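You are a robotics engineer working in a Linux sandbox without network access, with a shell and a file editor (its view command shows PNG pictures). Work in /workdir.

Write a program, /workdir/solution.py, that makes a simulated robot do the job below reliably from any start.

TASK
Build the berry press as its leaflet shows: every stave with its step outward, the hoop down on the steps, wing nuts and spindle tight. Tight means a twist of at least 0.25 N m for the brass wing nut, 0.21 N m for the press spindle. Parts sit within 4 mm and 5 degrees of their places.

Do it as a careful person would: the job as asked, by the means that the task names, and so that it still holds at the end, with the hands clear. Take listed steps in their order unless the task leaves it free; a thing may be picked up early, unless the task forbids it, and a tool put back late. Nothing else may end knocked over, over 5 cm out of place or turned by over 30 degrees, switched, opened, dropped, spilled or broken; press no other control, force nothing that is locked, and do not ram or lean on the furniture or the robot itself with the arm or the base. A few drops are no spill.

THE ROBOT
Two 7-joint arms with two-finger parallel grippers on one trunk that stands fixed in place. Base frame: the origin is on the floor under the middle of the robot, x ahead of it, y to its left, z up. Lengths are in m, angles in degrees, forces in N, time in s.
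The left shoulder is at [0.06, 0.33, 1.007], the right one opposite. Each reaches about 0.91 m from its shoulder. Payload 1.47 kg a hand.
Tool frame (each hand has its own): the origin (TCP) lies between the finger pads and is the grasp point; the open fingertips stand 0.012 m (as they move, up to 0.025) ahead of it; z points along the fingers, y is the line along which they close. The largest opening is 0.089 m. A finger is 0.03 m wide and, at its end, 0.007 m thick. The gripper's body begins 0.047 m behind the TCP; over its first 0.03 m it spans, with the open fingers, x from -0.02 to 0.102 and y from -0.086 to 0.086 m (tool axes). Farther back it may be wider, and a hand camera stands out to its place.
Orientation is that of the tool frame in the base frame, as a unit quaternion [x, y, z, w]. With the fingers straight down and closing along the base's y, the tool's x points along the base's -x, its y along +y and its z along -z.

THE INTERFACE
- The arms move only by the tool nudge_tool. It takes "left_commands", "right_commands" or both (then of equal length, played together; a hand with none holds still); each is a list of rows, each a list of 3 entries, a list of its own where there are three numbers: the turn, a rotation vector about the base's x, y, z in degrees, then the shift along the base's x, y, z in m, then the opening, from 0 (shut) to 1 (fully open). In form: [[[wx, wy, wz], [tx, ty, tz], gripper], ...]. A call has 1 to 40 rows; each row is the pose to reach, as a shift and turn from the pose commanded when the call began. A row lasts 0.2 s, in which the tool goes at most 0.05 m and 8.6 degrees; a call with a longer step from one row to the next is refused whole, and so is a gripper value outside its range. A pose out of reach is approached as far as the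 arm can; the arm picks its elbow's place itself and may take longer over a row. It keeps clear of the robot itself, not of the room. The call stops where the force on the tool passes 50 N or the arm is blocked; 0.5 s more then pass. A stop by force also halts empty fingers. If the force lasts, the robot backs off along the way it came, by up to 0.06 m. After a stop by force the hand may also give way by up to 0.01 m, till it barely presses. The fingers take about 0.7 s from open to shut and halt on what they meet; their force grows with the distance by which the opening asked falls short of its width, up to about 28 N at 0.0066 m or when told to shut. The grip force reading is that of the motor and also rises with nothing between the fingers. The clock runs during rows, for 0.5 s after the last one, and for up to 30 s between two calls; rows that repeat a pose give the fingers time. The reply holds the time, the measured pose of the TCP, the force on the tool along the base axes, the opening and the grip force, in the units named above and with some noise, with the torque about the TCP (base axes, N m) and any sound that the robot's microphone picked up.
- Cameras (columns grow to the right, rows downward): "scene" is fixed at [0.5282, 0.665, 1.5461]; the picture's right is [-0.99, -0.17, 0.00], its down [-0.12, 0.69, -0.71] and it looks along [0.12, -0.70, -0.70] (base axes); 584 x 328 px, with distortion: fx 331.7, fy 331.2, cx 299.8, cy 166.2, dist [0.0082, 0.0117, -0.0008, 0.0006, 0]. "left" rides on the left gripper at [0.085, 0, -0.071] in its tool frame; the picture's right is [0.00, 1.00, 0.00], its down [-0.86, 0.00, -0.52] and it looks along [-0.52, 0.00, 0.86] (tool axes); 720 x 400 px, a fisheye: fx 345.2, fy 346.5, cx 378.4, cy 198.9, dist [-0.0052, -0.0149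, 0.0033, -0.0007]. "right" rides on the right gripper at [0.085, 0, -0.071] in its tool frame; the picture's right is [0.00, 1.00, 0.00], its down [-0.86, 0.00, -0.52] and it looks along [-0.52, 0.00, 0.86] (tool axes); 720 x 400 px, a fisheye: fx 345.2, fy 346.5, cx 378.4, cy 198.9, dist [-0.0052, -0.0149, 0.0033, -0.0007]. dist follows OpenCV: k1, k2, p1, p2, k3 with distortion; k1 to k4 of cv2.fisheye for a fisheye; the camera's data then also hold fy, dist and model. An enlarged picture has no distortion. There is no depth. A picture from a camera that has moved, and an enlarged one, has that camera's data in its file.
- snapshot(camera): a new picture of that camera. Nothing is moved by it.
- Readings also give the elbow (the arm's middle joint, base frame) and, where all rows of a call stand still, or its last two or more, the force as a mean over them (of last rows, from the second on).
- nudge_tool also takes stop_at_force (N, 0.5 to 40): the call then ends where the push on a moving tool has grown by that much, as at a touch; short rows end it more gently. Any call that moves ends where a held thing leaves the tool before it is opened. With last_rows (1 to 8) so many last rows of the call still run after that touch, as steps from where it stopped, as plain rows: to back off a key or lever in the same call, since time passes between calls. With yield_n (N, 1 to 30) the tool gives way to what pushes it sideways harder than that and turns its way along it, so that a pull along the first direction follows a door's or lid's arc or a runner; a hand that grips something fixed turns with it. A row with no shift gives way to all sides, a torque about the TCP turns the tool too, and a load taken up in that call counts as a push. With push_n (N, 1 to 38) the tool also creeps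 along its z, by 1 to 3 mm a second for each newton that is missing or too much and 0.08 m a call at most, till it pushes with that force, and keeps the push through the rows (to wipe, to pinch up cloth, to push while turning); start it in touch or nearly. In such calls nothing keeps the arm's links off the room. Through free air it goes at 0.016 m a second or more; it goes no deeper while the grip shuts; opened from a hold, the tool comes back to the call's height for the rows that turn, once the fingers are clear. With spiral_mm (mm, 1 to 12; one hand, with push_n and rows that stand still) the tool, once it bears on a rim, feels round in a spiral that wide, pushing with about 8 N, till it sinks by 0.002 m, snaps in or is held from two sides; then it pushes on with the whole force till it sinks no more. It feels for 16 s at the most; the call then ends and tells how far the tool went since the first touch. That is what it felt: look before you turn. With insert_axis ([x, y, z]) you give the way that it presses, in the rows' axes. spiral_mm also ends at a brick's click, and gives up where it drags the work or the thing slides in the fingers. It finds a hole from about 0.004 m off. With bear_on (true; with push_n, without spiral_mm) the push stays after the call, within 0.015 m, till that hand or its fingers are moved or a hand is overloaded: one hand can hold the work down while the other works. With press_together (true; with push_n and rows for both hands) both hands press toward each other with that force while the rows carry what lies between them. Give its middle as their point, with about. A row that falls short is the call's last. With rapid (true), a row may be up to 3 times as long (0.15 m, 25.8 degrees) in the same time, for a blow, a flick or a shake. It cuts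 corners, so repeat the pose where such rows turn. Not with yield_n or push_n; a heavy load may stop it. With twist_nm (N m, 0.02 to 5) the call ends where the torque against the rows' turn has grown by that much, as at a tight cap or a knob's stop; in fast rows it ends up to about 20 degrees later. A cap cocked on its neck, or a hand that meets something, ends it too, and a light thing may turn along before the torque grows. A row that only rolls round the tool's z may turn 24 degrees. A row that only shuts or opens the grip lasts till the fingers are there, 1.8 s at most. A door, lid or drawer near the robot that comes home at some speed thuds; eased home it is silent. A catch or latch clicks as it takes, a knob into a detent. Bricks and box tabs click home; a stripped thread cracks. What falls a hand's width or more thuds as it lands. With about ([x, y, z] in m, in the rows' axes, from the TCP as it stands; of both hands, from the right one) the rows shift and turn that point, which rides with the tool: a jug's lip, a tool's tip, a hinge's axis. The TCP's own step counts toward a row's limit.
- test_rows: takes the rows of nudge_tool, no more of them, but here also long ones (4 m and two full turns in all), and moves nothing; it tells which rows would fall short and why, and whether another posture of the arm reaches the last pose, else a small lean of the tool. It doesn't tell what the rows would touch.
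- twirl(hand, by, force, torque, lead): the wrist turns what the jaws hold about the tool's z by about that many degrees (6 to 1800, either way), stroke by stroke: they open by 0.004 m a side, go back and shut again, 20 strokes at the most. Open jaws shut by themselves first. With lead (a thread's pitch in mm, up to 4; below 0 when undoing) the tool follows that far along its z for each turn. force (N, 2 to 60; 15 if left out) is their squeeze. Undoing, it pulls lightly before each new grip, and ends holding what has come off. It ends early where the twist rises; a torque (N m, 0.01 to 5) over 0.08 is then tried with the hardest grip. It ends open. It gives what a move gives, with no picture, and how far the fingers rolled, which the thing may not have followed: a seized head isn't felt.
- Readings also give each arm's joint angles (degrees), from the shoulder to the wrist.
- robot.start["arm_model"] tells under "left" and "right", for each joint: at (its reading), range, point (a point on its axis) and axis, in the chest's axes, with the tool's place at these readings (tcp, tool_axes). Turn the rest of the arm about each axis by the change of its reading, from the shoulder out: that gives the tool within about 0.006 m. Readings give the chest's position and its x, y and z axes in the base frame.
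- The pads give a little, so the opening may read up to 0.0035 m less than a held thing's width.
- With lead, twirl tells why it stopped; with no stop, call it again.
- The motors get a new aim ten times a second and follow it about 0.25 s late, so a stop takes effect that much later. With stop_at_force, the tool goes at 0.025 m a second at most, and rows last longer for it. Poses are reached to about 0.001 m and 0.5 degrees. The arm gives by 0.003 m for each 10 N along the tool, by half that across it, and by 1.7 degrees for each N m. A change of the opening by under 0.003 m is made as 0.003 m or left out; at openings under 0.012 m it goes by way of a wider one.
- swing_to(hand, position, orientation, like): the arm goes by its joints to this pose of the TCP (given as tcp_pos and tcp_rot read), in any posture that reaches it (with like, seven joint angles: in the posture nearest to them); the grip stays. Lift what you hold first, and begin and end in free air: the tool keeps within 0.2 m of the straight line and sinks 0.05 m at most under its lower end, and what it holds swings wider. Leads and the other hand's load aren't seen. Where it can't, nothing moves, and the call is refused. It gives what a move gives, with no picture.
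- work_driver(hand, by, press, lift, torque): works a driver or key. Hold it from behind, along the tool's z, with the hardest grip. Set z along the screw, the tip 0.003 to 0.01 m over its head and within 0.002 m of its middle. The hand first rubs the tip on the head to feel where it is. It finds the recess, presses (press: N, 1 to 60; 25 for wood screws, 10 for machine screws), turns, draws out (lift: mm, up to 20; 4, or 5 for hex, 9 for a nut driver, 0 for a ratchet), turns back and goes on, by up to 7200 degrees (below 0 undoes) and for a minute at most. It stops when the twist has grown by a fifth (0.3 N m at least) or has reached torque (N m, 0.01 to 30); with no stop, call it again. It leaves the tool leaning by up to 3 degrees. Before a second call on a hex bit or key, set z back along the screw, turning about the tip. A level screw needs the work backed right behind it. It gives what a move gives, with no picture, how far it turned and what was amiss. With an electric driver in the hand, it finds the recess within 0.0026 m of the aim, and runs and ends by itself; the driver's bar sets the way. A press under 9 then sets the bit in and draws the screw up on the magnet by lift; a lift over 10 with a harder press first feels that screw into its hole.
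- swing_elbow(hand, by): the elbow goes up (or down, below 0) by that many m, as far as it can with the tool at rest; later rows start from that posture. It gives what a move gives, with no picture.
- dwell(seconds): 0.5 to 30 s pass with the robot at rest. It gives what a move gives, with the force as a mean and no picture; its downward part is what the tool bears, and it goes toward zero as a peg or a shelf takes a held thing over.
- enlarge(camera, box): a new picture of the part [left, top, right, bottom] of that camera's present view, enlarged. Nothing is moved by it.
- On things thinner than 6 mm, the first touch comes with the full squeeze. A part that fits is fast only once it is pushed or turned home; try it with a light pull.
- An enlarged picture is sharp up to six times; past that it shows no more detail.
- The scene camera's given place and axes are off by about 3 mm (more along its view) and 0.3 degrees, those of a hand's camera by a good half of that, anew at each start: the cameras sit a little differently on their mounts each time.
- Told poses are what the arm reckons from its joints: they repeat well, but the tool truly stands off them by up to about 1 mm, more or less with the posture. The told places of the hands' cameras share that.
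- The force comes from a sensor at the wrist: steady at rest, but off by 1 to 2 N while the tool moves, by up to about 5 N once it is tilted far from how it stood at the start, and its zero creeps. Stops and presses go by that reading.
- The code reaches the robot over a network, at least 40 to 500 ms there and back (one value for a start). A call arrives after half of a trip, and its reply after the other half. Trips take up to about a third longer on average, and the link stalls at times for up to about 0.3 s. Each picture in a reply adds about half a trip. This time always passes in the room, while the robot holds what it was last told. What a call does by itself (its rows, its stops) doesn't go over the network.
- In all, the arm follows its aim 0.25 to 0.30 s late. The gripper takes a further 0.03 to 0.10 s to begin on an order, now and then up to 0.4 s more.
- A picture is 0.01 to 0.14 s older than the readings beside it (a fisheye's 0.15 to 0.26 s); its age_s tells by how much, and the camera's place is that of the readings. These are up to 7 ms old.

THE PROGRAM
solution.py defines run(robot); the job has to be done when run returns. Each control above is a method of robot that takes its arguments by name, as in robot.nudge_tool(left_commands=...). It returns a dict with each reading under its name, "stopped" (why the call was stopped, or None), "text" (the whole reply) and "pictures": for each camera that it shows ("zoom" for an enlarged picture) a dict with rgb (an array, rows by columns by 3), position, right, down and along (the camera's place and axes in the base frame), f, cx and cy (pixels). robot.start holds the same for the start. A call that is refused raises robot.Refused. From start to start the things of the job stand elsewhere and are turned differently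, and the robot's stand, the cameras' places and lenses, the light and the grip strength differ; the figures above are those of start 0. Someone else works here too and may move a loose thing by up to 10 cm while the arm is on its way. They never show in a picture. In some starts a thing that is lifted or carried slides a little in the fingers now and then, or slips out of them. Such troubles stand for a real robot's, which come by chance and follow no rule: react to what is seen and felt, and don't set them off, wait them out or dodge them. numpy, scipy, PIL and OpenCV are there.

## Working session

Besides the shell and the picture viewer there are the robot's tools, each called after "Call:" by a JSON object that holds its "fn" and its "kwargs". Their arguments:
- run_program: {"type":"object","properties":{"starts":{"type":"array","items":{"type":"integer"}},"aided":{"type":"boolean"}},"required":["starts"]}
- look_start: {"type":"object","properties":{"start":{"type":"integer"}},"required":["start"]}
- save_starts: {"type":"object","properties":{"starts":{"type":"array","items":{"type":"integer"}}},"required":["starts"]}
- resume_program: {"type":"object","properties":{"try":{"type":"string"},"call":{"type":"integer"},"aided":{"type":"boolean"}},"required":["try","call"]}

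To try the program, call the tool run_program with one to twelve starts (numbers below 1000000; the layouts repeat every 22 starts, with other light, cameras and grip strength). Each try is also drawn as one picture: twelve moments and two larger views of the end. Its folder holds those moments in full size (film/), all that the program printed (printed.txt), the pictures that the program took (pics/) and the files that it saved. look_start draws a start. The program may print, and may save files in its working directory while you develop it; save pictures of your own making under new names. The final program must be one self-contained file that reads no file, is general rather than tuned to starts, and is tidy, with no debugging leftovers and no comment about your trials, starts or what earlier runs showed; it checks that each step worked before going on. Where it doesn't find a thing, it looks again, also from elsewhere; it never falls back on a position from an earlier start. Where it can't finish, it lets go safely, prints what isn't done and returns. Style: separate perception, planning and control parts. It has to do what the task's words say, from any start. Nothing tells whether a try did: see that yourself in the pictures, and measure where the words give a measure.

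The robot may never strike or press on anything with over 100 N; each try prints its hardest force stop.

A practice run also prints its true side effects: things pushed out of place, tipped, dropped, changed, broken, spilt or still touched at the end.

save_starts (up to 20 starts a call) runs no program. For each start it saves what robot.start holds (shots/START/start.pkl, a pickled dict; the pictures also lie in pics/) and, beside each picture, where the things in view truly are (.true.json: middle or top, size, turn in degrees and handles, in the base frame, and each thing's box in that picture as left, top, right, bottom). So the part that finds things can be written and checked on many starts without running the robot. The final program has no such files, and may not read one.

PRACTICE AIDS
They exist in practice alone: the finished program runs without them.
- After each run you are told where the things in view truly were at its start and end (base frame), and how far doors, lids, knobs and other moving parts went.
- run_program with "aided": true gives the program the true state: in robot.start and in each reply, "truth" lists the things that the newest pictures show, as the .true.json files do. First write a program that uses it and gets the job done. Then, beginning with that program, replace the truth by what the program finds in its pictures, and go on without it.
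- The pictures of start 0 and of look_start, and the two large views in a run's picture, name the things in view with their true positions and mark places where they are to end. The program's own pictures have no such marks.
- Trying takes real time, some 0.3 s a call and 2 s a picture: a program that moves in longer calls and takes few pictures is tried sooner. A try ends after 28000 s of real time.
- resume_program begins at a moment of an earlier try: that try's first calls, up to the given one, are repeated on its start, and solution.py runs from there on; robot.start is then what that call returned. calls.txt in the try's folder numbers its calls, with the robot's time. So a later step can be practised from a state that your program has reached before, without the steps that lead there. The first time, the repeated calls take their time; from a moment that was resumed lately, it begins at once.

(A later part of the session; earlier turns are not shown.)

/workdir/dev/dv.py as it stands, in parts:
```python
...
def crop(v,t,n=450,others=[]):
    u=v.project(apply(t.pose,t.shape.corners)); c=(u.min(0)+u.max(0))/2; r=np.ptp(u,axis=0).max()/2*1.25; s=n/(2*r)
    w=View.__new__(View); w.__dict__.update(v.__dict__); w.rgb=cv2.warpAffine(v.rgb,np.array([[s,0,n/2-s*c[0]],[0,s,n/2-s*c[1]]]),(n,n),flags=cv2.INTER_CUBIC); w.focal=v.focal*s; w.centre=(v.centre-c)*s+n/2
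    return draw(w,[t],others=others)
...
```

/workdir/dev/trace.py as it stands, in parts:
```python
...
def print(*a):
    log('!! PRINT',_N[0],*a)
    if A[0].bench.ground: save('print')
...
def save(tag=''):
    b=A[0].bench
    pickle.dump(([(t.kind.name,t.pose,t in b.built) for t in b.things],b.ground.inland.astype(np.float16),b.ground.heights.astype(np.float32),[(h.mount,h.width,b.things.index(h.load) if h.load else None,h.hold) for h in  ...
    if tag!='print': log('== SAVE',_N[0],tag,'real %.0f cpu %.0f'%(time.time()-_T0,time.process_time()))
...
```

```bash
cd /workdir && p(){ echo "=== $1"; awk -v a=$2 -v b=$3 '/^#/{n=substr($1,2)+0} n>=a&&n<=b' runs/051_start$1/log.txt | cut -c1-175; }; p 522 184 214; p 537 142 166; p 517 155 176;  p 494 139 183
```

```text
=== 522
#184 t476 nudge l 13 {'stop_at_force': 10} (567.3 -2.9 903.6 y-150.0 t7.5) F -0.1 0.2 -0.2 M -0.03 -0.01 0.00 w28.0 j7 -124  
#185 look l [178, 0, 578, 400]
    register pan (603.0 -60.3 740.6 y-44.8 t0.0) moved -0.0 -0.2 0.2 rot 0.0 0.0 0.0 score 0.88  
#186 look r [140, 7, 362, 229]
    align pan moved 0.4 0.4 -0.4 rot 0.03 -0.15 0.14 score 0.78
    seated stave (568.5 -0.2 756.0 y30.2 t0.2) moved -0.6 0.2 0.1 rot -0.3 -0.3 -0.1 score 0.90 0.94 0.85 
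== SAVE 186 install stave 3 real 691 cpu 143
#187 t484 nudge l 28  (557.8 191.9 898.6 y-4.6 t0.5) F -0.2 0.0 0.2 M 0.01 -0.03 -0.01 w60.1 j7 4  
#188 look l [280, 86, 480, 286]
    refit stave (558.1 191.9 747.5 y-5.6 t0.4) moved -0.4 -0.4 0.0 rot 0.0 0.0 -0.8 score 0.94  
#189 t485 nudge l 2  (558.2 191.0 897.9 y-5.8 t0.5) F -0.3 0.1 0.0 M -0.02 -0.05 -0.01 w28.0 j7 3  
#190 t488 nudge l 14 {'stop_at_force': 7} (557.7 191.8 838.1 y-5.8 t0.5) F -0.3 -0.1 -0.1 M 0.02 -0.05 -0.01 w28.0 j7 -0  
#191 t490 nudge l 2  (557.8 191.8 838.3 y-5.8 t0.5) F -0.3 -0.2 0.1 M 0.02 -0.05 -0.01 w14.0 j7 -0  
#192 t492 nudge l 6  (557.5 191.4 878.3 y-5.8 t0.5) F -0.5 -0.1 -0.4 M 0.02 -0.07 -0.02 w14.0 j7 2  
#193 t496 nudge l 19  (542.6 -26.1 976.2 y60.0 t0.1) F -0.4 0.1 -0.5 M 0.00 -0.05 -0.01 w14.0 j7 88  
#194 t501 nudge l 18 {'stop_at_force': 7} (543.4 -25.2 894.2 y60.0 t0.1) F -0.4 0.0 -0.4 M 0.01 -0.05 -0.01 w14.0 j7 85  
#195 look l [178, 0, 578, 400]
    register pan (602.6 -60.3 740.4 y-44.9 t0.0) moved -0.4 -0.0 -0.2 rot 0.0 0.0 -0.0 score 0.90  
#196 look r [140, 7, 362, 229]
    align pan moved 0.9 0.5 -0.2 rot 0.04 -0.13 0.10 score 0.77
    held stave (543.1 -25.4 804.2 y60.0 t0.2) moved -0.1 -0.2 0.8 rot -0.2 0.1 -0.0 score 0.71 0.94 0.44 
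#197 t506 nudge l 2  (543.4 -25.3 894.5 y60.0 t0.1) F -0.3 0.1 -0.4 M 0.00 -0.05 -0.01 w14.0 j7 85  
#198 t508 nudge l 15 {'stop_at_force': 5} (542.9 -25.4 864.3 y60.0 t0.1) F 0.0 0.0 0.3 M 0.02 -0.01 -0.01 w14.0 j7 85  the force on the tool changed by as much as w
#199 t525 nudge l 3 {'push_n': 8, 'spiral_mm': 4} (545.3 -18.3 864.1 y63.1 t0.8) F -1.6 -0.7 9.2 M 0.11 0.37 -0.14 w14.0 j7 88  
   TEXT the left tool went since the first touch: [0.0021, 0.0071, 0.0001]
#200 t527 nudge l 5  (545.6 -15.9 886.9 y63.3 t1.0) F -0.1 0.0 -0.7 M 0.01 -0.02 -0.02 w14.0 j7 89 e 0.3 2.4 -6.6 SHORT J 60 32 -31 92 17 61 89 
#201 t529 nudge l 8  (542.3 -26.7 978.3 y60.0 t0.4) F -0.4 0.3 -0.6 M -0.02 -0.05 -0.01 w14.0 j7 88  
#202 t534 nudge l 18 {'stop_at_force': 7} (542.5 -26.0 893.5 y60.0 t0.4) F -0.3 0.3 -0.6 M -0.03 -0.05 -0.02 w14.0 j7 87  
#203 look l [178, 0, 578, 400]
    register pan (602.2 -60.0 740.1 y-45.0 t0.0) moved -0.5 0.3 -0.3 rot 0.0 0.0 -0.1 score 0.89  
#204 look r [140, 8, 362, 230]
    align pan moved 1.3 0.6 -0.0 rot 0.05 -0.17 0.13 score 0.77
    held stave (538.4 -32.8 805.7 y60.0 t5.4) moved -1.7 -2.5 2.0 rot -5.0 2.4 0.0 score 0.87 0.90 0.84 
#205 t538 nudge l 8  (542.4 -26.1 973.8 y59.9 t5.9) F -0.4 0.0 -0.4 M 0.01 -0.07 -0.02 w14.0 j7 91  
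#206 t543 nudge l 18 {'stop_at_force': 7} (542.3 -26.7 891.3 y59.9 t5.9) F -0.5 0.3 -0.5 M -0.02 -0.06 -0.02 w14.0 j7 90  
#207 look l [178, 0, 578, 400]
    register pan (602.1 -60.2 740.2 y-45.0 t0.0) moved -0.1 -0.2 0.0 rot 0.0 0.0 -0.0 score 0.89  
#208 look r [140, 8, 362, 230]
    align pan moved 1.3 0.6 -0.0 rot 0.04 -0.17 0.14 score 0.77
    held stave (541.6 -26.0 803.3 y60.0 t0.3) moved -0.1 -0.1 0.2 rot -0.2 0.0 0.0 score 0.86 0.88 0.83 
#209 t544 nudge l 2  (542.4 -26.7 891.5 y59.9 t5.9) F -0.6 0.3 -0.6 M -0.02 -0.09 -0.03 w14.0 j7 90  
#210 t548 nudge l 14 {'stop_at_force': 5} (542.5 -26.2 845.9 y59.8 t6.2) F 0.2 0.3 0.4 M 0.05 -0.13 -0.02 w14.0 j7 90  the force on the tool changed by as much as w
#211 t549 nudge l 2  (542.5 -26.2 845.9 y59.8 t6.2) F -0.4 -0.1 -0.3 M 0.03 -0.06 -0.02 w28.0 j7 90  
#212 t552 nudge l 13 {'stop_at_force': 10} (539.5 -32.6 906.0 y59.8 t6.2) F -0.6 0.0 -0.6 M 0.03 -0.09 -0.03 w28.0 j7 92  
#213 look l [178, 0, 578, 400]
    register pan (602.1 -60.1 739.5 y-45.0 t0.0) moved 0.1 0.1 -0.7 rot 0.0 0.0 -0.0 score 0.90  
#214 look r [141, 8, 363, 230]
    align pan moved 1.3 0.8 0.3 rot 0.04 -0.19 0.14 score 0.77
    seated stave (542.0 -25.4 755.5 y59.9 t0.2) moved -0.3 -0.1 -2.4 rot -0.2 -0.2 -0.0 score 0.83 0.93 0.67 
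== SAVE 214 install stave 4 real 795 cpu 151
=== 537
#142 t352 nudge l 13 {'stop_at_force': 10} (571.8 10.6 903.4 y-152.7 t8.1) F -0.7 -0.2 0.0 M 0.03 -0.10 0.02 w27.9 j7 -125  
#143 look l [178, 0, 578, 400]
    register pan (605.2 -49.1 739.2 y-47.6 t0.0) moved -0.0 0.2 -0.5 rot 0.0 0.0 0.1 score 0.88  
#144 look r [137, 9, 357, 229]
    align pan moved 1.1 0.8 1.1 rot 0.17 0.04 -0.10 score 0.81
    seated stave (573.3 12.4 755.2 y27.2 t0.2) moved -0.5 0.3 -0.1 rot 0.5 -0.2 -0.2 score 0.93 0.94 0.93 
== SAVE 144 install stave 3 real 522 cpu 91
#145 t361 nudge l 29  (545.3 249.4 898.6 y-2.3 t0.2) F -0.5 -0.5 0.1 M 0.07 -0.08 0.02 w60.1 j7 5  
#146 look l [281, 85, 481, 285]
    refit stave (546.0 248.6 747.6 y-2.4 t0.2) moved -0.3 -0.3 0.0 rot 0.0 0.0 -0.1 score 0.94  
#147 t362 nudge l 2  (545.9 248.6 899.0 y-2.4 t0.2) F -0.4 -0.3 -0.3 M 0.04 -0.06 0.02 w27.9 j7 5  
#148 t366 nudge l 14 {'stop_at_force': 7} (546.0 248.9 838.1 y-2.4 t0.2) F -0.4 -0.5 -0.1 M 0.06 -0.07 0.02 w27.9 j7 2  
#149 t367 nudge l 2  (546.5 248.1 838.3 y-2.4 t0.2) F -0.2 -0.5 -0.5 M 0.05 -0.04 0.02 w13.9 j7 2  
#150 t369 nudge l 6  (546.4 248.4 878.7 y-2.4 t0.2) F -0.6 -0.1 -0.6 M 0.02 -0.09 0.03 w13.9 j7 4  
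#151 t374 nudge l 18  (547.1 -11.9 975.1 y57.2 t0.3) F -0.7 -0.1 0.0 M 0.03 -0.11 0.01 w13.9 j7 88  
#152 t378 nudge l 18 {'stop_at_force': 7} (547.5 -11.1 893.2 y57.2 t0.3) F -0.5 -0.2 -0.4 M 0.05 -0.09 0.04 w13.9 j7 87  
#153 look l [178, 0, 578, 400]
    register pan (604.9 -50.5 739.1 y-47.5 t0.0) moved -0.4 -1.3 -0.1 rot 0.0 0.0 0.0 score 0.90  
#154 look r [138, 9, 358, 229]
    align pan moved 1.4 2.0 1.4 rot 0.17 0.04 -0.12 score 0.80
    held stave (546.9 -12.5 802.1 y57.2 t0.4) moved -0.2 -0.4 -0.4 rot -0.1 0.1 -0.1 score 0.84 0.96 0.70 
#155 t382 nudge l 2  (546.8 -12.5 893.0 y57.2 t0.3) F -0.5 -0.3 -0.5 M 0.04 -0.07 0.04 w13.9 j7 87  
#156 t385 nudge l 14 {'stop_at_force': 5} (547.0 -11.9 863.8 y57.4 t0.1) F -0.7 -0.1 0.4 M 0.08 -0.08 0.03 w13.9 j7 87  the force on the tool changed by as much as w
#157 t399 nudge l 3 {'push_n': 8, 'spiral_mm': 4} (538.8 -14.9 856.6 y57.7 t3.8) F -0.1 -0.4 0.3 M -0.09 -0.08 0.02 w13.9 j7 90  it sank and bears again, or is held from two 
   TEXT the left tool went since the first touch: [-0.0084, -0.003, -0.0073]
#158 t400 nudge l 2  (538.8 -14.9 856.6 y57.6 t3.9) F 0.0 0.3 -0.3 M -0.09 -0.06 0.02 w13.9 j7 90  
#159 t402 nudge l 5 {'stop_at_force': 5} (539.0 -15.0 856.5 y57.7 t3.8) F 0.0 0.3 -0.5 M -0.09 -0.08 0.02 w13.9 j7 90  the force on the tool changed by as much as w
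#160 t410 nudge l 3 {'push_n': 8, 'spiral_mm': 4} (542.7 -11.9 850.1 y58.1 t3.1) F -0.9 -0.2 -0.9 M 0.08 0.04 -0.24 w13.9 j7 90  it sank and bears again, or is held from two 
   TEXT the left tool went since the first touch: [0.0033, 0.0036, -0.0062]
#161 look l [178, 0, 578, 400]
    register pan (604.8 -50.3 738.8 y-47.4 t0.0) moved -0.1 0.2 -0.3 rot 0.0 0.0 0.1 score 0.92  
#162 look r [138, 9, 358, 229]
    align pan moved 1.4 2.0 1.6 rot 0.16 0.03 -0.05 score 0.80
    held stave (546.9 -13.0 759.4 y58.0 t3.0) moved -0.1 -0.1 0.3 rot -0.0 0.0 -0.0 score 0.83 0.91 0.00 
#163 t415 nudge l 2  (542.9 -11.7 851.3 y58.8 t3.0) F -0.7 -0.3 0.0 M 0.04 -0.10 0.02 w27.9 j7 90  
#164 t418 nudge l 13 {'stop_at_force': 10} (540.1 -12.1 911.1 y58.8 t3.0) F -0.9 -0.2 -0.2 M 0.01 -0.14 0.02 w27.9 j7 91  
#165 look l [178, 0, 578, 400]
    register pan (604.9 -50.0 738.9 y-47.4 t0.0) moved 0.2 0.3 0.0 rot 0.0 0.0 0.1 score 0.89  
#166 look r [138, 9, 358, 229]
    align pan moved 1.2 1.8 1.5 rot 0.17 0.02 -0.08 score 0.80
    seated stave (546.3 -12.9 755.2 y57.0 t0.2) moved 2.2 -0.2 -4.2 rot 0.3 3.1 -1.0 score 0.88 0.93 0.81 
== SAVE 166 install stave 4 real 619 cpu 97
=== 517
#155 t393 nudge l 13 {'stop_at_force': 10} (533.8 64.3 905.0 y-100.0 t0.2) F -0.4 0.1 -0.2 M 0.00 -0.07 0.01 w28.2 j7 -68  
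#156 look l [178, 0, 578, 400]
    register pan (601.3 46.8 740.9 y-55.0 t0.0) moved 0.0 -0.0 -0.2 rot 0.0 0.0 0.0 score 0.86  
#157 look r [113, 35, 313, 235]
    align pan moved -0.5 -1.5 -1.7 rot 0.00 0.07 -0.16 score 0.68
    seated stave (533.0 58.9 756.7 y80.3 t0.1) moved 0.0 -0.1 0.1 rot -0.1 0.2 0.2 score 0.80 0.91 0.66 
== SAVE 157 install stave 5 real 602 cpu 114
#158 t398 nudge l 20  (615.7 388.9 898.4 y-11.9 t0.2) F -0.4 0.1 -0.1 M -0.02 -0.07 0.01 w60.2 j7 -21  
#159 look l [278, 86, 478, 286]
    refit stave (615.6 390.4 747.7 y-12.4 t0.1) moved -0.6 1.0 0.0 rot 0.0 0.0 -0.5 score 0.88  
#160 t399 nudge l 2  (616.3 389.7 898.5 y-12.4 t0.2) F -0.3 0.3 -0.2 M -0.04 -0.05 0.01 w28.2 j7 -21  
#161 t403 nudge l 14 {'stop_at_force': 7} (616.0 389.6 837.6 y-12.4 t0.2) F -0.4 0.2 -0.1 M -0.02 -0.07 0.01 w28.2 j7 -22  
#162 t404 nudge l 2  (615.7 389.6 838.8 y-12.4 t0.2) F -0.2 0.2 -0.1 M -0.02 -0.04 0.01 w14.1 j7 -22  
#163 t406 nudge l 6  (616.0 390.3 879.0 y-12.4 t0.2) F -0.2 0.3 -0.6 M -0.03 -0.03 0.01 w14.1 j7 -21  
#164 t410 nudge l 18  (548.5 91.3 979.8 y49.7 t0.2) F -0.3 0.2 -0.4 M -0.02 -0.05 0.01 w14.1 j7 76  
#165 t415 nudge l 18 {'stop_at_force': 7} (548.4 91.6 894.4 y50.2 t0.1) F -0.2 0.1 -0.4 M -0.02 -0.05 0.01 w14.1 j7 75  
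#166 look l [178, 0, 578, 400]
    register pan (601.6 46.1 740.9 y-54.9 t0.0) moved 0.2 -0.8 0.1 rot 0.0 0.0 0.0 score 0.86  
#167 look r [113, 33, 315, 235]
    align pan moved -0.8 -1.0 -1.5 rot 0.01 0.07 -0.15 score 0.70
    held stave (549.6 92.4 804.5 y50.2 t0.9) moved 0.7 0.5 1.2 rot 0.6 -0.6 0.1 score 0.84 0.91 0.76 
#168 t416 nudge l 2  (548.0 90.5 894.5 y50.2 t0.5) F -0.3 0.1 -0.5 M -0.01 -0.05 0.01 w14.1 j7 75  
#169 t419 nudge l 15 {'stop_at_force': 5} (548.1 90.0 865.6 y50.2 t0.4) F -0.7 0.0 0.2 M 0.03 -0.07 0.03 w14.1 j7 75  the force on the tool changed by as much as w
#170 t433 nudge l 3 {'push_n': 8, 'spiral_mm': 4} (544.6 92.0 846.1 y49.7 t2.8) F 1.2 -1.0 0.0 M -0.03 -0.08 0.02 w14.1 j7 76  it sank and bears again, or is held from two 
   TEXT the left tool went since the first touch: [-0.0037, 0.0017, -0.0193]
#171 look l [178, 0, 578, 400]
    register pan (601.3 46.3 740.8 y-55.1 t0.0) moved -0.3 0.3 -0.1 rot 0.0 0.0 -0.2 score 0.91  
#172 look r [113, 34, 315, 236]
    align pan moved -0.7 -0.9 -1.4 rot -0.00 0.04 -0.12 score 0.69
    held stave (549.8 92.6 756.8 y49.8 t3.3) moved -0.1 -0.1 0.4 rot -0.1 0.1 -0.0 score 0.90 0.87 0.00 
#173 t437 nudge l 2  (544.6 92.0 846.2 y49.7 t2.9) F -0.4 0.3 -0.1 M -0.03 -0.07 0.01 w28.2 j7 76  
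#174 t441 nudge l 13 {'stop_at_force': 10} (541.8 92.2 906.6 y49.7 t2.8) F -0.2 0.3 -0.3 M -0.04 -0.04 0.01 w28.2 j7 76  
#175 look l [178, 0, 578, 400]
    register pan (601.5 46.4 741.1 y-55.2 t0.0) moved 0.2 0.1 0.3 rot 0.0 0.0 -0.0 score 0.84  
#176 look r [113, 34, 315, 236]
    align pan moved -0.9 -1.3 -1.7 rot 0.00 0.04 -0.10 score 0.69
    seated stave (548.5 91.5 756.1 y49.8 t0.6) moved 1.9 -0.2 -0.6 rot -1.0 3.5 -0.0 score 0.82 0.80 0.85 
== SAVE 176 install stave 4 real 673 cpu 118
=== 494
#139 t355 nudge l 13 {'stop_at_force': 10} (536.6 -34.3 901.0 y73.0 t15.2) F -0.2 0.5 -1.1 M -0.10 -0.02 0.01 w28.0 j7 85  
#140 look l [178, 0, 578, 400]
    register pan (600.4 -62.5 740.0 y-61.8 t0.0) moved -0.2 -0.0 -0.2 rot 0.0 0.0 -0.1 score 0.87  
#141 look r [136, 15, 372, 251]
    align pan moved -2.3 -0.1 -0.0 rot -0.02 -0.03 0.10 score 0.80
    seated stave (534.0 -42.5 756.0 y73.1 t0.1) moved -0.2 -0.1 -0.1 rot 0.2 -0.2 0.1 score 0.92 0.96 0.88 
== SAVE 141 install stave 5 real 529 cpu 71
#142 t361 nudge l 18  (589.1 276.1 898.8 y1.0 t0.2) F 0.0 -0.2 -0.6 M 0.03 0.00 0.00 w60.0 j7 -4  
#143 look l [278, 86, 478, 286]
    refit stave (589.1 276.6 748.0 y-0.6 t0.2) moved -0.1 -0.2 -0.0 rot -0.0 0.0 -1.6 score 0.88  
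#144 t362 nudge l 2  (589.1 276.1 898.7 y-0.3 t0.2) F 0.0 0.2 -0.3 M -0.03 -0.01 0.00 w28.0 j7 -5  
#145 t366 nudge l 14 {'stop_at_force': 7} (589.1 276.9 838.6 y-0.3 t0.2) F 0.0 0.5 -0.2 M -0.08 -0.01 0.00 w28.0 j7 -8  
#146 t367 nudge l 2  (589.1 276.8 838.8 y-0.3 t0.3) F -0.2 0.1 -0.3 M -0.04 -0.03 0.00 w14.0 j7 -8  
#147 t369 nudge l 6  (589.2 276.9 879.1 y-0.3 t0.3) F -0.1 0.3 -0.9 M -0.05 -0.02 -0.01 w14.0 j7 -6  
#148 t374 nudge l 17  (553.2 -11.7 975.2 y42.9 t0.2) F -0.4 -0.1 -0.6 M 0.01 -0.06 0.00 w14.0 j7 67  
#149 t378 nudge l 18 {'stop_at_force': 7} (552.7 -12.0 893.6 y42.9 t0.2) F -0.1 0.1 -0.5 M -0.02 -0.02 0.00 w14.0 j7 65  
#150 look l [178, 0, 578, 400]
    register pan (600.2 -62.6 740.3 y-61.7 t0.0) moved -0.2 -0.1 0.3 rot 0.0 0.0 0.1 score 0.89  
#151 look r [136, 15, 372, 251]
    align pan moved -2.2 -0.2 -0.2 rot -0.01 -0.02 0.04 score 0.82
    held stave (553.2 -12.4 803.0 y42.9 t0.4) moved 0.1 -0.2 0.2 rot 0.1 -0.2 -0.0 score 0.93 0.93 0.93 
#152 t380 nudge l 2  (552.8 -12.0 893.6 y43.4 t0.5) F 0.0 0.5 -0.8 M -0.08 0.00 0.00 w14.0 j7 65  
#153 t383 nudge l 14 {'stop_at_force': 5} (552.7 -11.5 864.7 y43.5 t0.2) F 0.1 0.4 0.4 M 0.00 0.00 0.00 w14.0 j7 64  the force on the tool changed by as much as w
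#154 t399 nudge l 3 {'push_n': 8, 'spiral_mm': 4} (546.8 -16.5 858.3 y43.0 t1.2) F 0.5 0.1 -0.1 M -0.08 -0.03 0.00 w14.0 j7 66  it sank and bears again, or is held from two 
   TEXT the left tool went since the first touch: [-0.0065, -0.0051, -0.006]
#155 t400 nudge l 2  (546.7 -16.6 858.3 y43.0 t1.2) F 0.6 0.7 -0.5 M -0.11 0.03 -0.01 w14.0 j7 66  
#156 t401 nudge l 5 {'stop_at_force': 5} (546.9 -16.7 858.3 y43.1 t1.2) F 0.7 0.6 -0.8 M -0.13 0.03 -0.01 w14.0 j7 66  the force on the tool changed by as much as w
#157 t418 nudge l 3 {'push_n': 8, 'spiral_mm': 4} (550.3 -13.8 853.2 y44.1 t0.6) F -1.8 -1.5 7.3 M -0.25 0.17 -0.19 w14.0 j7 66  
   TEXT the left tool went since the first touch: [0.0035, 0.0032, -0.0052]
#158 t421 nudge l 7  (551.3 -9.9 888.0 y44.7 t0.9) F 0.2 0.1 -0.5 M -0.01 0.02 0.00 w14.0 j7 68 e 1.0 3.9 -5.9 SHORT J 60 33 -32 90 19 64 68 
#159 t423 nudge l 8  (552.1 -11.7 979.1 y43.2 t0.3) F -0.2 0.1 -0.6 M -0.01 -0.04 0.00 w14.0 j7 69  
#160 t428 nudge l 19 {'stop_at_force': 7} (553.1 -12.3 893.7 y43.2 t0.3) F 0.0 0.9 -0.6 M -0.14 0.00 0.00 w14.0 j7 66  
#161 look l [178, 0, 578, 400]
    register pan (600.2 -62.4 740.4 y-61.8 t0.0) moved -0.0 0.2 0.1 rot 0.0 0.0 -0.1 score 0.89  
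#162 look r [136, 15, 372, 251]
    align pan moved -2.2 -0.2 -0.3 rot -0.01 -0.02 0.03 score 0.82
    held stave (556.1 -11.2 803.9 y43.3 t2.3) moved 1.2 0.5 0.8 rot 1.1 -2.2 0.1 score 0.91 0.95 0.89 
#163 t432 nudge l 2  (553.0 -11.6 894.0 y42.7 t2.5) F -0.1 0.5 -0.8 M -0.06 -0.02 0.00 w14.0 j7 64  
#164 t435 nudge l 15 {'stop_at_force': 5} (553.6 -11.2 865.3 y42.8 t2.5) F -0.6 0.6 0.1 M -0.05 -0.04 0.03 w14.0 j7 64  the force on the tool changed by as much as w
#165 t452 nudge l 3 {'push_n': 8, 'spiral_mm': 4} (554.0 -6.4 865.7 y46.2 t1.5) F 3.4 -2.4 4.0 M -0.01 -0.02 -0.10 w14.0 j7 68  
   TEXT the left tool went since the first touch: [0.0, 0.0047, 0.0002]
#166 t454 nudge l 5  (550.9 -4.2 889.2 y46.4 t1.7) F 0.3 0.1 -0.7 M -0.02 0.03 0.00 w14.0 j7 69 e -3.1 2.2 -4.0 SHORT J 58 32 -30 91 19 63 69 
#167 t456 nudge l 8  (553.2 -11.4 977.5 y43.2 t2.6) F 0.4 0.6 -0.8 M -0.09 0.05 0.00 w14.0 j7 68  
#168 t461 nudge l 18 {'stop_at_force': 7} (552.9 -11.6 892.8 y43.2 t2.6) F 0.6 0.4 -0.8 M -0.06 0.08 0.00 w14.0 j7 66  
#169 look l [178, 0, 578, 400]
    register pan (600.2 -62.3 740.3 y-61.9 t0.0) moved 0.0 0.1 -0.1 rot 0.0 0.0 -0.0 score 0.88  
#170 look r [136, 15, 372, 251]
    align pan moved -2.3 -0.2 -0.2 rot -0.01 -0.01 0.03 score 0.82
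    held stave (548.9 -15.1 803.6 y43.4 t4.0) moved -0.9 -0.8 0.5 rot -2.9 3.0 0.2 score 0.94 0.94 0.94 
#171 t466 nudge l 7  (552.4 -12.3 977.9 y42.8 t1.7) F 0.0 0.1 -0.6 M -0.02 0.00 -0.01 w14.0 j7 70  
#172 t471 nudge l 19 {'stop_at_force': 7} (551.9 -12.6 892.2 y42.8 t1.8) F 0.5 0.7 -0.6 M -0.12 0.07 0.00 w14.0 j7 68  
#173 look l [178, 0, 578, 400]
    register pan (600.1 -62.1 740.2 y-61.8 t0.0) moved -0.2 0.2 -0.1 rot 0.0 0.0 0.0 score 0.89  
#174 look r [136, 15, 372, 251]
    align pan moved -2.1 -0.3 -0.1 rot -0.00 -0.02 0.03 score 0.82
    held stave (552.1 -12.0 802.7 y43.1 t0.2) moved -0.1 0.0 -0.2 rot -0.0 0.1 0.0 score 0.96 0.96 0.96 
#175 t473 nudge l 2  (552.0 -12.6 892.5 y42.8 t1.7) F 0.2 0.3 -0.7 M -0.05 0.03 0.00 w14.0 j7 68  
#176 t476 nudge l 14 {'stop_at_force': 5} (552.0 -12.6 862.2 y42.8 t2.2) F 0.0 0.3 -0.6 M -0.07 0.01 0.00 w14.0 j7 68  the force on the tool changed by as much as w
#177 t479 nudge l 3 {'push_n': 8, 'spiral_mm': 4} (552.7 -13.1 845.6 y43.1 t2.3) F -0.3 0.1 1.0 M -0.04 -0.03 0.02 w14.0 j7 68  it sank and bears again, or is held from two 
   TEXT the left tool went since the first touch: [0.0002, -0.0003, -0.0166]
#178 look l [178, 0, 578, 400]
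    register pan (600.1 -62.4 740.0 y-61.9 t0.0) moved 0.0 -0.3 -0.1 rot 0.0 0.0 -0.1 score 0.92  
#179 look r [136, 15, 372, 251]
    align pan moved -2.2 -0.1 0.1 rot 0.00 -0.02 0.09 score 0.81
    held stave (552.8 -12.0 755.9 y43.3 t0.4) moved -0.2 -0.1 -0.2 rot -0.1 0.3 0.0 score 0.94 0.91 1.00 
#180 t482 nudge l 2  (552.6 -13.0 845.6 y43.1 t2.3) F -0.4 0.4 -0.3 M -0.06 -0.06 -0.01 w28.0 j7 68  
#181 t485 nudge l 13 {'stop_at_force': 10} (552.5 -15.5 905.6 y43.1 t2.3) F 0.3 0.5 -0.4 M -0.07 0.04 -0.01 w28.0 j7 70  
#182 look l [178, 0, 578, 400]
    register pan (600.2 -62.2 740.0 y-61.9 t0.0) moved 0.1 0.1 -0.0 rot 0.0 0.0 0.0 score 0.89  
#183 look r [136, 15, 372, 251]
    align pan moved -2.3 -0.2 0.1 rot 0.01 -0.02 0.07 score 0.82
    seated stave (552.7 -11.6 755.6 y42.9 t0.0) moved -0.3 0.7 -0.3 rot -0.3 -0.3 -0.4 score 0.94 0.94 0.94 
== SAVE 183 install stave 4 real 724 cpu 78
```

```bash
cd /workdir && sed -n 420,500p solution.py; grep -n "class Relief" -A95 solution.py
```

```text
    local = inverse(place) @ part.pose
    offset = apply(local, part.shape.middle) - part.shape.middle
    upright = abs(local[2, 2]) if part.kind is TUBE else local[2, 2]
    facing = part.kind is not STAVE or local[1, 1] > 0.98
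    return norm(offset[:2]) < 4 * MM and -5 * MM < offset[2] < 3.5 * MM + leeway and upright > np.cos(np.radians(5)) and facing


def fingertips_shape():
    """The lines that the open fingers show to their own camera, in the tool frame."""
    lines = [[(16.7, 51.4, 5), (16.7, 51.4, -30)], [(15.2, 46.5, 10.5), (15.2, 50.5, 10.5)],
             [(10, 44.4, 11), (-10, 44.4, 11)], [(-14.3, 44.4, 5), (-14.3, 44.4, -22)]]
    return Shape([], [(np.array(line) * [1, side, 1], -Z) for line in lines for side in (-1, 1)], [cylinder(1, -99, -98)], spacing=2)


def fingertip(width):
    """How far the fingertips stand ahead of the tool's origin at an opening."""
    return np.sqrt(0.0547 ** 2 - (width / 2 - 0.009) ** 2) - 0.0297


@functools.cache
def gripper_shape(opening):
    """The gripper with its camera in the tool frame, at an opening in whole millimetres."""
    half, tip = opening / 2, fingertip(opening * MM) / MM
    knuckle = min(half + 52, 86)
    finger = [np.vstack([box((-16, 16), (half, half + 7), (tip - 46, tip - 2.5)), box((-13.5, 13.5), (half, half + 7), [tip])]),
              box((-10, 10), (half + 6, half + 12.5), (tip - 46, tip - 11)),
              np.vstack([box((-16, 16), (half, half + 16), (tip - 42, tip - 54)), box((-16, 16), (12, 28), [-47])]),
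              np.vstack([box((-10, 10), [half + 16], [tip - 44]), box((-7, 7), [knuckle], (tip - 68, tip - 86)),
                         box((-10, 10), [30], [-75])])]
    sections = [(-45, 19, 46), (-55, 20.5, 53), (-77, 25.5, 53), (-100, 29, 52), (-145, 37, 48)]
    body = np.vstack([*(box((-x * a, x * a), (-y * b, y * b), [z]) for z, x, y in sections for a, b in ((1, 0.75), (0.55, 1))),
                      box([-57], (-22, 22), (-120, -81))])
    stalk = np.vstack([box((78, 96), (-6, 6), [-92]), box([30], (-6, 6), (-118, -136))])
    camera, flange = box((76, 106), (-14, 14), (-98, -65)), cylinder(44, -280, -145)
    return Shape([part * [1, side, 1] for part in finger for side in (-1, 1)], plain=[body, stalk, camera, flange], spacing=4, pores=5)


# ======================================================================================================================
# Perception
# ======================================================================================================================

class Thing:
    """A shape with the pose at which it is believed to be."""

    def __init__(self, kind, pose, shape=None):
        self.kind, self.pose, self.shape = kind, pose, shape or kind.shape
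        self.likeness = 0.0

    def at(self, pose):
        return Thing(self.kind, pose, self.shape)

    def move_to(self, pose):
        """Takes on a pose; a round thing keeps its roll."""
        self.pose = pose if self.kind.period else frame(pose[:3, 3], self.pose[:3, 1], pose[:3, 2])

    @property
    def middle(self):
        return apply(self.pose, self.shape.middle)


class View:
    """An enlarged (undistorted) picture. `mount` corrects the told camera pose; `fingers` hide part of it."""

    def __init__(self, picture, mount, fingers=()):
        self.rgb = picture["rgb"]
        self.told = frame(picture["position"], picture["down"], picture["along"])
        self.pose = self.told @ mount
        self.focal = picture["f"]
        self.centre = np.array([picture["cx"], picture["cy"]]) - 0.5
        self.fingers = list(fingers)
        smooth = cv2.GaussianBlur(self.rgb.astype(np.float32), (0, 0), 0.8)
        self.tone = np.log(smooth + 0.25 * smooth.mean() + 1)

    @property
    def eye(self):
        return self.pose[:3, 3]

    def clear(self):
        """1 where the picture is not taken up by the fingers, else 0."""
        return self.beside(self.fingers, 4)
1264:class Relief:
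1265-    """The heights of everything on the table, grown by a series of margins (in millimetres)."""
1266-
1267-    PATCH = Patch((0.3, -0.75), (1.1, 0.65), MM)
1268-    MARGINS = (0, 1, 2, 3, 5, 8, 12, 20)
1269-
1270-    def __init__(self, ground, things):
1271-        self.ground = ground
1272-        heights = cv2.resize(ground.heights.astype(np.float32), self.PATCH.size[::-1], interpolation=cv2.INTER_NEAREST)
1273-        for thing in things:
1274-            points = apply(thing.pose, thing.shape.skin)
1275-            np.maximum.at(heights, self.PATCH.cells(points), points[:, 2].astype(np.float32))
1276-        self.levels = {0: heights}
1277-        for less, margin in zip(self.MARGINS, self.MARGINS[1:]):
1278-            heights = cv2.dilate(heights, disc(margin - less))
1279-            self.levels[margin] = heights + 0.5 * MM + (margin - 0.5) * MM * ramp(heights - TABLE, 0.012, 0.06)
1280-
1281-    def rise(self, points, margin):
1282-        """How far the points have to rise to be clear by the margin."""
1283-        return (self.levels[margin][self.PATCH.cells(points)] - points[:, 2]).max()
1284-
1285-    def clearance(self, points):
1286-        """The widest margin by which the points are clear; 0 if they are not."""
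1287-        cells, heights = np.ravel_multi_index(self.PATCH.cells(points), self.PATCH.size), points[:, 2]
1288-        for margin in self.MARGINS[:0:-1]:
1289-            within = self.levels[margin].take(cells) > heights
1290-            if not within.any():
1291-                return margin
1292-            cells, heights = cells[within], heights[within]
1293-        return 0
1294-
1295-
1296-@functools.cache
1297-def hand_points(width, opening):
1298-    """Points on the gripper, in the tool frame, as it goes between two openings."""
1299-    return np.vstack([gripper_shape(round(opening / MM)).skin, gripper_shape(round(width / MM)).points])
1300-
1301-
1302-def load_points(shape, hold):
1303-    """Points on a held part, in the tool frame, with room for it to slide in the fingers."""
1304-    points = apply(hold, shape.skin[::3])
1305-    return np.vstack([points, points - 12 * MM * hold[:3, 2]])
1306-
1307-
1308-def forearm_points(posture):
1309-    """Points under the wrist and the forearm."""
1310-    return np.vstack([circle(0.045, -0.05, 8) + point for point in np.linspace(posture.wrist, posture.elbow, 6)[:4]])
1311-
1312-
1313-def is_sound(shape, hold, width):
1314-    """Whether both pads, and nothing else of the hand, meet a part at an opening."""
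1315-    points = apply(hold, shape.skin)
1316-    x, y, z = points.T
1317-    y = y[(np.abs(x) < 12.5 * MM) & (z < fingertip(width) - 2.8 * MM) & (np.abs(y) < width / 2 + 2 * MM)]
1318-    return len(y) > 0 and np.ptp(y) > width - 0.7 * MM and not gripper_shape(round(width / MM) + 3).contains(points)
1319-
1320-
1321-HOVER = 25 * MM
1322-Grasp = collections.namedtuple("Grasp", "tool width opening")
1323-Transfer = collections.namedtuple("Transfer", "cost arm grasp start end approach retreat")
1324-
1325-
1326-class GraspPlanner:
1327-    """Chooses the arm and the grasp with which a part gets from where it is to one of the poses where it should be."""
1328-
1329-    DEPTHS = ((9, 0), (14, 0.3), (5, 0.8), (2, 3))
1330-    OFFSETS = ((0, 0), (-5, 0.6), (5, 0.6), (-9, 1.6), (9, 1.6))
1331-    GAPS = ((14, 0), (7, 1.2))
1332-    STEEPEST_PICK, STEEPEST_PUT = 65, 100
1333-    FIRM_BANK, FRAIL_BANK = 26.7, 51.5
1334-    LEAST_CROWDING = 0.3
1335-    VIEWING = 0.06
1336-
1337-    def __init__(self, relief, arms, kind, entry, grips=None):
1338-        """`entry` is the height from which the part is lowered."""
1339-        self.relief, self.arms, self.kind, self.entry = relief, arms, kind, entry
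1340-        self.grips = grips or kind.grips
1341-        choices = itertools.product(self.DEPTHS, self.OFFSETS, self.GAPS)
1342-        self.variants = sorted((sum(cost for _, cost in choice), *(size * MM for size, _ in choice)) for choice in choices)
1343-
1344-    def best(self, starts, ends, shunned=()):
1345-        """The cheapest transfer, or None. Tool poses near the `shunned` ones cost extra."""
1346-        best = Transfer(np.inf, *[None] * 6)
1347-        starts = [start @ twin for start in starts for twin in self.kind.twins]
1348-        for grip in self.grips:
1349-            if grip.cost + 3 * self.LEAST_CROWDING < best.cost:
1350-                best = self._improved(best, self._approaches(grip, starts, ends), grip.width, shunned)
1351-        return best if best.arm else None
1352-
1353-    def _improved(self, best, approaches, width, shunned):
1354-        for cost, arm, basis, picks, puts in sorted(approaches, key=lambda a: a[3][0][0] + a[4][0][0]):
1355-            for extra, depth, offset, gap in self.variants:
1356-                spare = best.cost - cost - extra
1357-                if picks[0][0] + puts[0][0] + 2 * self.LEAST_CROWDING >= spare:
1358-                    break
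1359-                grasp = Grasp(basis @ shift([offset, 0, depth - fingertip(width)]), width, width + gap)
```

```bash
cd /workdir && python - <<'E'
from PIL import Image
ims=[Image.open(f'runs/049_start522/pics/{n}_zoom.png').convert('RGB') for n in (194,200,257,294)]
print([i.size for i in ims])
im=Image.new('RGB',(1600,1200))
for k,i in enumerate(ims):
    w,h=i.size
    im.paste(i.crop((0,int(h*.5),int(w*.666),h)).resize((800,600),Image.LANCZOS),(800*(k%2),600*(k//2)))
im.save('tmp/m.png')
E
grep -n "class GraspPlanner" -A150 solution.py
```

```text
[(720, 720), (720, 720), (720, 720), (720, 720)]
1326:class GraspPlanner:
1327-    """Chooses the arm and the grasp with which a part gets from where it is to one of the poses where it should be."""
1328-
1329-    DEPTHS = ((9, 0), (14, 0.3), (5, 0.8), (2, 3))
1330-    OFFSETS = ((0, 0), (-5, 0.6), (5, 0.6), (-9, 1.6), (9, 1.6))
1331-    GAPS = ((14, 0), (7, 1.2))
1332-    STEEPEST_PICK, STEEPEST_PUT = 65, 100
1333-    FIRM_BANK, FRAIL_BANK = 26.7, 51.5
1334-    LEAST_CROWDING = 0.3
1335-    VIEWING = 0.06
1336-
1337-    def __init__(self, relief, arms, kind, entry, grips=None):
1338-        """`entry` is the height from which the part is lowered."""
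1339-        self.relief, self.arms, self.kind, self.entry = relief, arms, kind, entry
1340-        self.grips = grips or kind.grips
1341-        choices = itertools.product(self.DEPTHS, self.OFFSETS, self.GAPS)
1342-        self.variants = sorted((sum(cost for _, cost in choice), *(size * MM for size, _ in choice)) for choice in choices)
1343-
1344-    def best(self, starts, ends, shunned=()):
1345-        """The cheapest transfer, or None. Tool poses near the `shunned` ones cost extra."""
1346-        best = Transfer(np.inf, *[None] * 6)
1347-        starts = [start @ twin for start in starts for twin in self.kind.twins]
1348-        for grip in self.grips:
1349-            if grip.cost + 3 * self.LEAST_CROWDING < best.cost:
1350-                best = self._improved(best, self._approaches(grip, starts, ends), grip.width, shunned)
1351-        return best if best.arm else None
1352-
1353-    def _improved(self, best, approaches, width, shunned):
1354-        for cost, arm, basis, picks, puts in sorted(approaches, key=lambda a: a[3][0][0] + a[4][0][0]):
1355-            for extra, depth, offset, gap in self.variants:
1356-                spare = best.cost - cost - extra
1357-                if picks[0][0] + puts[0][0] + 2 * self.LEAST_CROWDING >= spare:
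1358-                    break
1359-                grasp = Grasp(basis @ shift([offset, 0, depth - fingertip(width)]), width, width + gap)
1360-                pick_cost, pick = self._roomiest(grasp, picks, spare - puts[0][0], shunned)
1361-                put_cost, put = self._roomiest(grasp, puts, spare - pick_cost, shunned) if pick is not None else (0, None)
1362-                approach = None if put is None else self._way_out(arm, grasp, pick, self.VIEWING)
1363-                retreat = None if approach is None else self._way_out(arm, grasp, put, self.entry)
1364-                if retreat is not None:
1365-                    best = Transfer(cost + extra + pick_cost + put_cost, arm, grasp, pick, put, approach, retreat)
1366-        return best
1367-
1368-    def best_end(self, arm, grasp, ends):
1369-        """The best of the poses in which to leave a part that is already held, or None."""
1370-        tilts = [(angle_between(pose[:3, :3] @ grasp.tool[:3, 2], -Z), pose) for pose in ends]
1371-        options = [(tilt, pose) for tilt, pose in tilts if tilt < self.STEEPEST_PUT]
1372-        return self._roomiest(grasp, self._stances(arm, grasp.tool, options, self.entry), np.inf, ())[1]
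1373-
1374-    def _approaches(self, grip, starts, ends):
1375-        point, line, width, cost = grip
1376-        bank = self.FIRM_BANK if any(grip is firm for firm in self.kind.firm_grips) else self.FRAIL_BANK
1377-        for sign, angle in itertools.product((1, -1), np.arange(0, 360, 7.5)):
1378-            basis = frame(point, sign * line, apply(turn(line * angle), -Y if abs(line[2]) > 0.9 else -Z))
1379-            upper = [[(angle_between(pose[:3, :3] @ basis[:3, 2], -Z), pose) for pose in poses
1380-                      if -pose[2, :3] @ basis[:3, 2] > np.cos(np.radians(tilt)) and abs(pose[2, :3] @ line) < np.sin(np.radians(bank))]
1381-                     for poses, tilt in ((starts, self.STEEPEST_PICK), (ends, self.STEEPEST_PUT))]
1382-            usual = basis @ shift(Z * (self.DEPTHS[0][0] * MM - fingertip(width)))
1383-            for arm in self.arms if all(upper) else ():
1384-                picks = self._stances(arm, usual, upper[0], self.VIEWING)
1385-                puts = picks and self._stances(arm, usual, upper[1], self.entry)
1386-                if puts:
1387-                    yield cost, arm, basis, picks, puts
1388-
1389-    def _stances(self, arm, hold, options, rise):
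1390-        """Those of the part's poses at which the arm can hold it this way, with their costs, the cheapest first."""
1391-        stances = []
1392-        for tilt, pose in options:
1393-            tool = pose @ hold
1394-            low = arm.posture(tool)
1395-            high = low and arm.posture(lifted(tool, rise), low.joints[6])
1396-            if high and self.relief.rise(forearm_points(low), 20) < 0:
1397-                stances.append(((tilt / 40) ** 2 + 0.5 * max(low.strain, high.strain), pose))
1398-        return sorted(stances, key=lambda stance: stance[0])
1399-
1400-    def _roomiest(self, grasp, stances, limit, shunned):
1401-        best = None
1402-        for cost, pose in stances:
1403-            if cost + self.LEAST_CROWDING >= limit:
1404-                break
1405-            tool = pose @ grasp.tool
1406-            room = self.relief.clearance(apply(tool, hand_points(grasp.width, grasp.opening)))
1407-            cost += 6 / room + sum(apart(tool, other) < 0.03 and norm(tool - other) < 0.3 for other in shunned) if room else np.inf
1408-            if cost < limit:
1409-                limit, best = cost, pose
1410-        return limit, best
1411-
1412-    def _way_out(self, arm, grasp, pose, rise):
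1413-        """The shift, in the tool frame, by which the open hand gets clear of the part; None if the grasp is not sound."""
1414-        tool = pose @ grasp.tool
1415-        if not (arm.posture(tool) and arm.posture(lifted(tool, rise)) and is_sound(self.kind.shape, inverse(grasp.tool), grasp.width)):
1416-            return None
1417-        own = hand_points(grasp.width, grasp.opening)
1418-        for direction in (tool[2, :3], -Z):
1419-            steps = [tool @ shift(direction * length) for length in np.linspace(0, self.VIEWING, 5)]
1420-            if arm.posture(steps[-1]) and not any(self._touches(step, grasp.opening, pose)
1421-                                                  or self.relief.rise(apply(step, own), 1) > 0 for step in steps):
1422-                points = np.vstack([hand_points(grasp.width, grasp.width), load_points(self.kind.shape, inverse(grasp.tool))])
1423-                free = self.kind is PAN or RoutePlanner(self.relief, arm, points).can_leave(lifted(tool, rise))
1424-                return shift(direction * self.VIEWING) if free else None
1425-        return None
1426-
1427-    def _touches(self, tool, opening, pose):
1428-        return gripper_shape(round(opening / MM)).contains(apply(inverse(tool) @ pose, self.kind.shape.skin))
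1429-
1430-
1431-def sweep(start, end, laps):
1432-    """Poses from one tool pose to another that swing and roll the tool separately; `laps` adds full rolls."""
1433-    def parts(pose):
1434-        swing = unit(np.cross(-Z, pose[:3, 2])) * angle_between(-Z, pose[:3, 2])
1435-        return np.array([*pose[:3, 3], *swing, heading((turn(-swing) @ pose)[:3, 0])])
1436-
1437-    first, change = parts(start), parts(end) - parts(start)
1438-    change[6] = wrapped(change[6]) + 360 * laps
1439-    count = int(max(norm(change[:3]) / 0.04, norm(change[3:]) / 7)) + 1
1440-    blends = first + np.linspace(0, 1, count + 1)[1:, None] * change
1441-    return [shift(blend[:3]) @ turn(blend[3:6]) @ tool_pose(Z * 0, blend[6]) for blend in blends]
1442-
1443-
1444-class RoutePlanner:
1445-    """Finds a way for a hand: up, across over everything, and down."""
1446-
1447-    MARGINS = ((20, 12), (12, 5), (8, 2))
1448-
1449-    def __init__(self, relief, arm, points):
1450-        """`points` lie on the hand and on what it holds, in the tool frame."""
1451-        self.relief, self.arm, self.points = relief, arm, points
1452-
1453-    def best(self, start, end, roll):
1454-        """Poses that lead from one tool pose, with the last joint at `roll`, to another; None if there is no way."""
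1455-        goal = self.arm.posture(end)
1456-        if goal is None:
1457-            return None
1458-        rooms = [self.relief.clearance(apply(pose, self.points)) for pose in (start, end)]
1459-        for (margin, tightest), inward, rise in itertools.product(self.MARGINS, (0, 0.05, 0.12), np.arange(0, 0.33, 0.015)):
1460-            height = max(start[2, 3], end[2, 3]) + rise
1461-            up, down = self._climb(start, height, inward), self._climb(end, height, inward)[::-1]
1462-            for across in sorted((sweep(up[-1], down[0], laps) for laps in (-1, 0, 1)), key=len)[:2]:
1463-                legs = ([up[-1], *across], margin), (up, min(tightest, rooms[0])), (down, min(tightest, rooms[1]))
1464-                if all(self._clear(*leg) for leg in legs) and abs(self._final_roll(up[1:] + across + down, roll) - goal.joints[6]) < 45:
1465-                    return up[1:] + across + down[1:]
1466-        return None
1467-
1468-    def split(self, route):
1469-        """A route divided into the part that is well clear of everything, and the tight end of it."""
1470-        tail = [route[-1]]
1471-        for count in range(len(route) - 1, 0, -1):
1472-            for pose in interpolate(route[count], route[count - 1], 0.005):
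1473-                if self.relief.rise(apply(tail[-1], self.points), 12) <= 0:
1474-                    return [*route[:count], tail[-1]], [*route[count:]] * (len(tail) > 1)
1475-                tail.append(pose)
1476-        return route[:1], route[1:]
```

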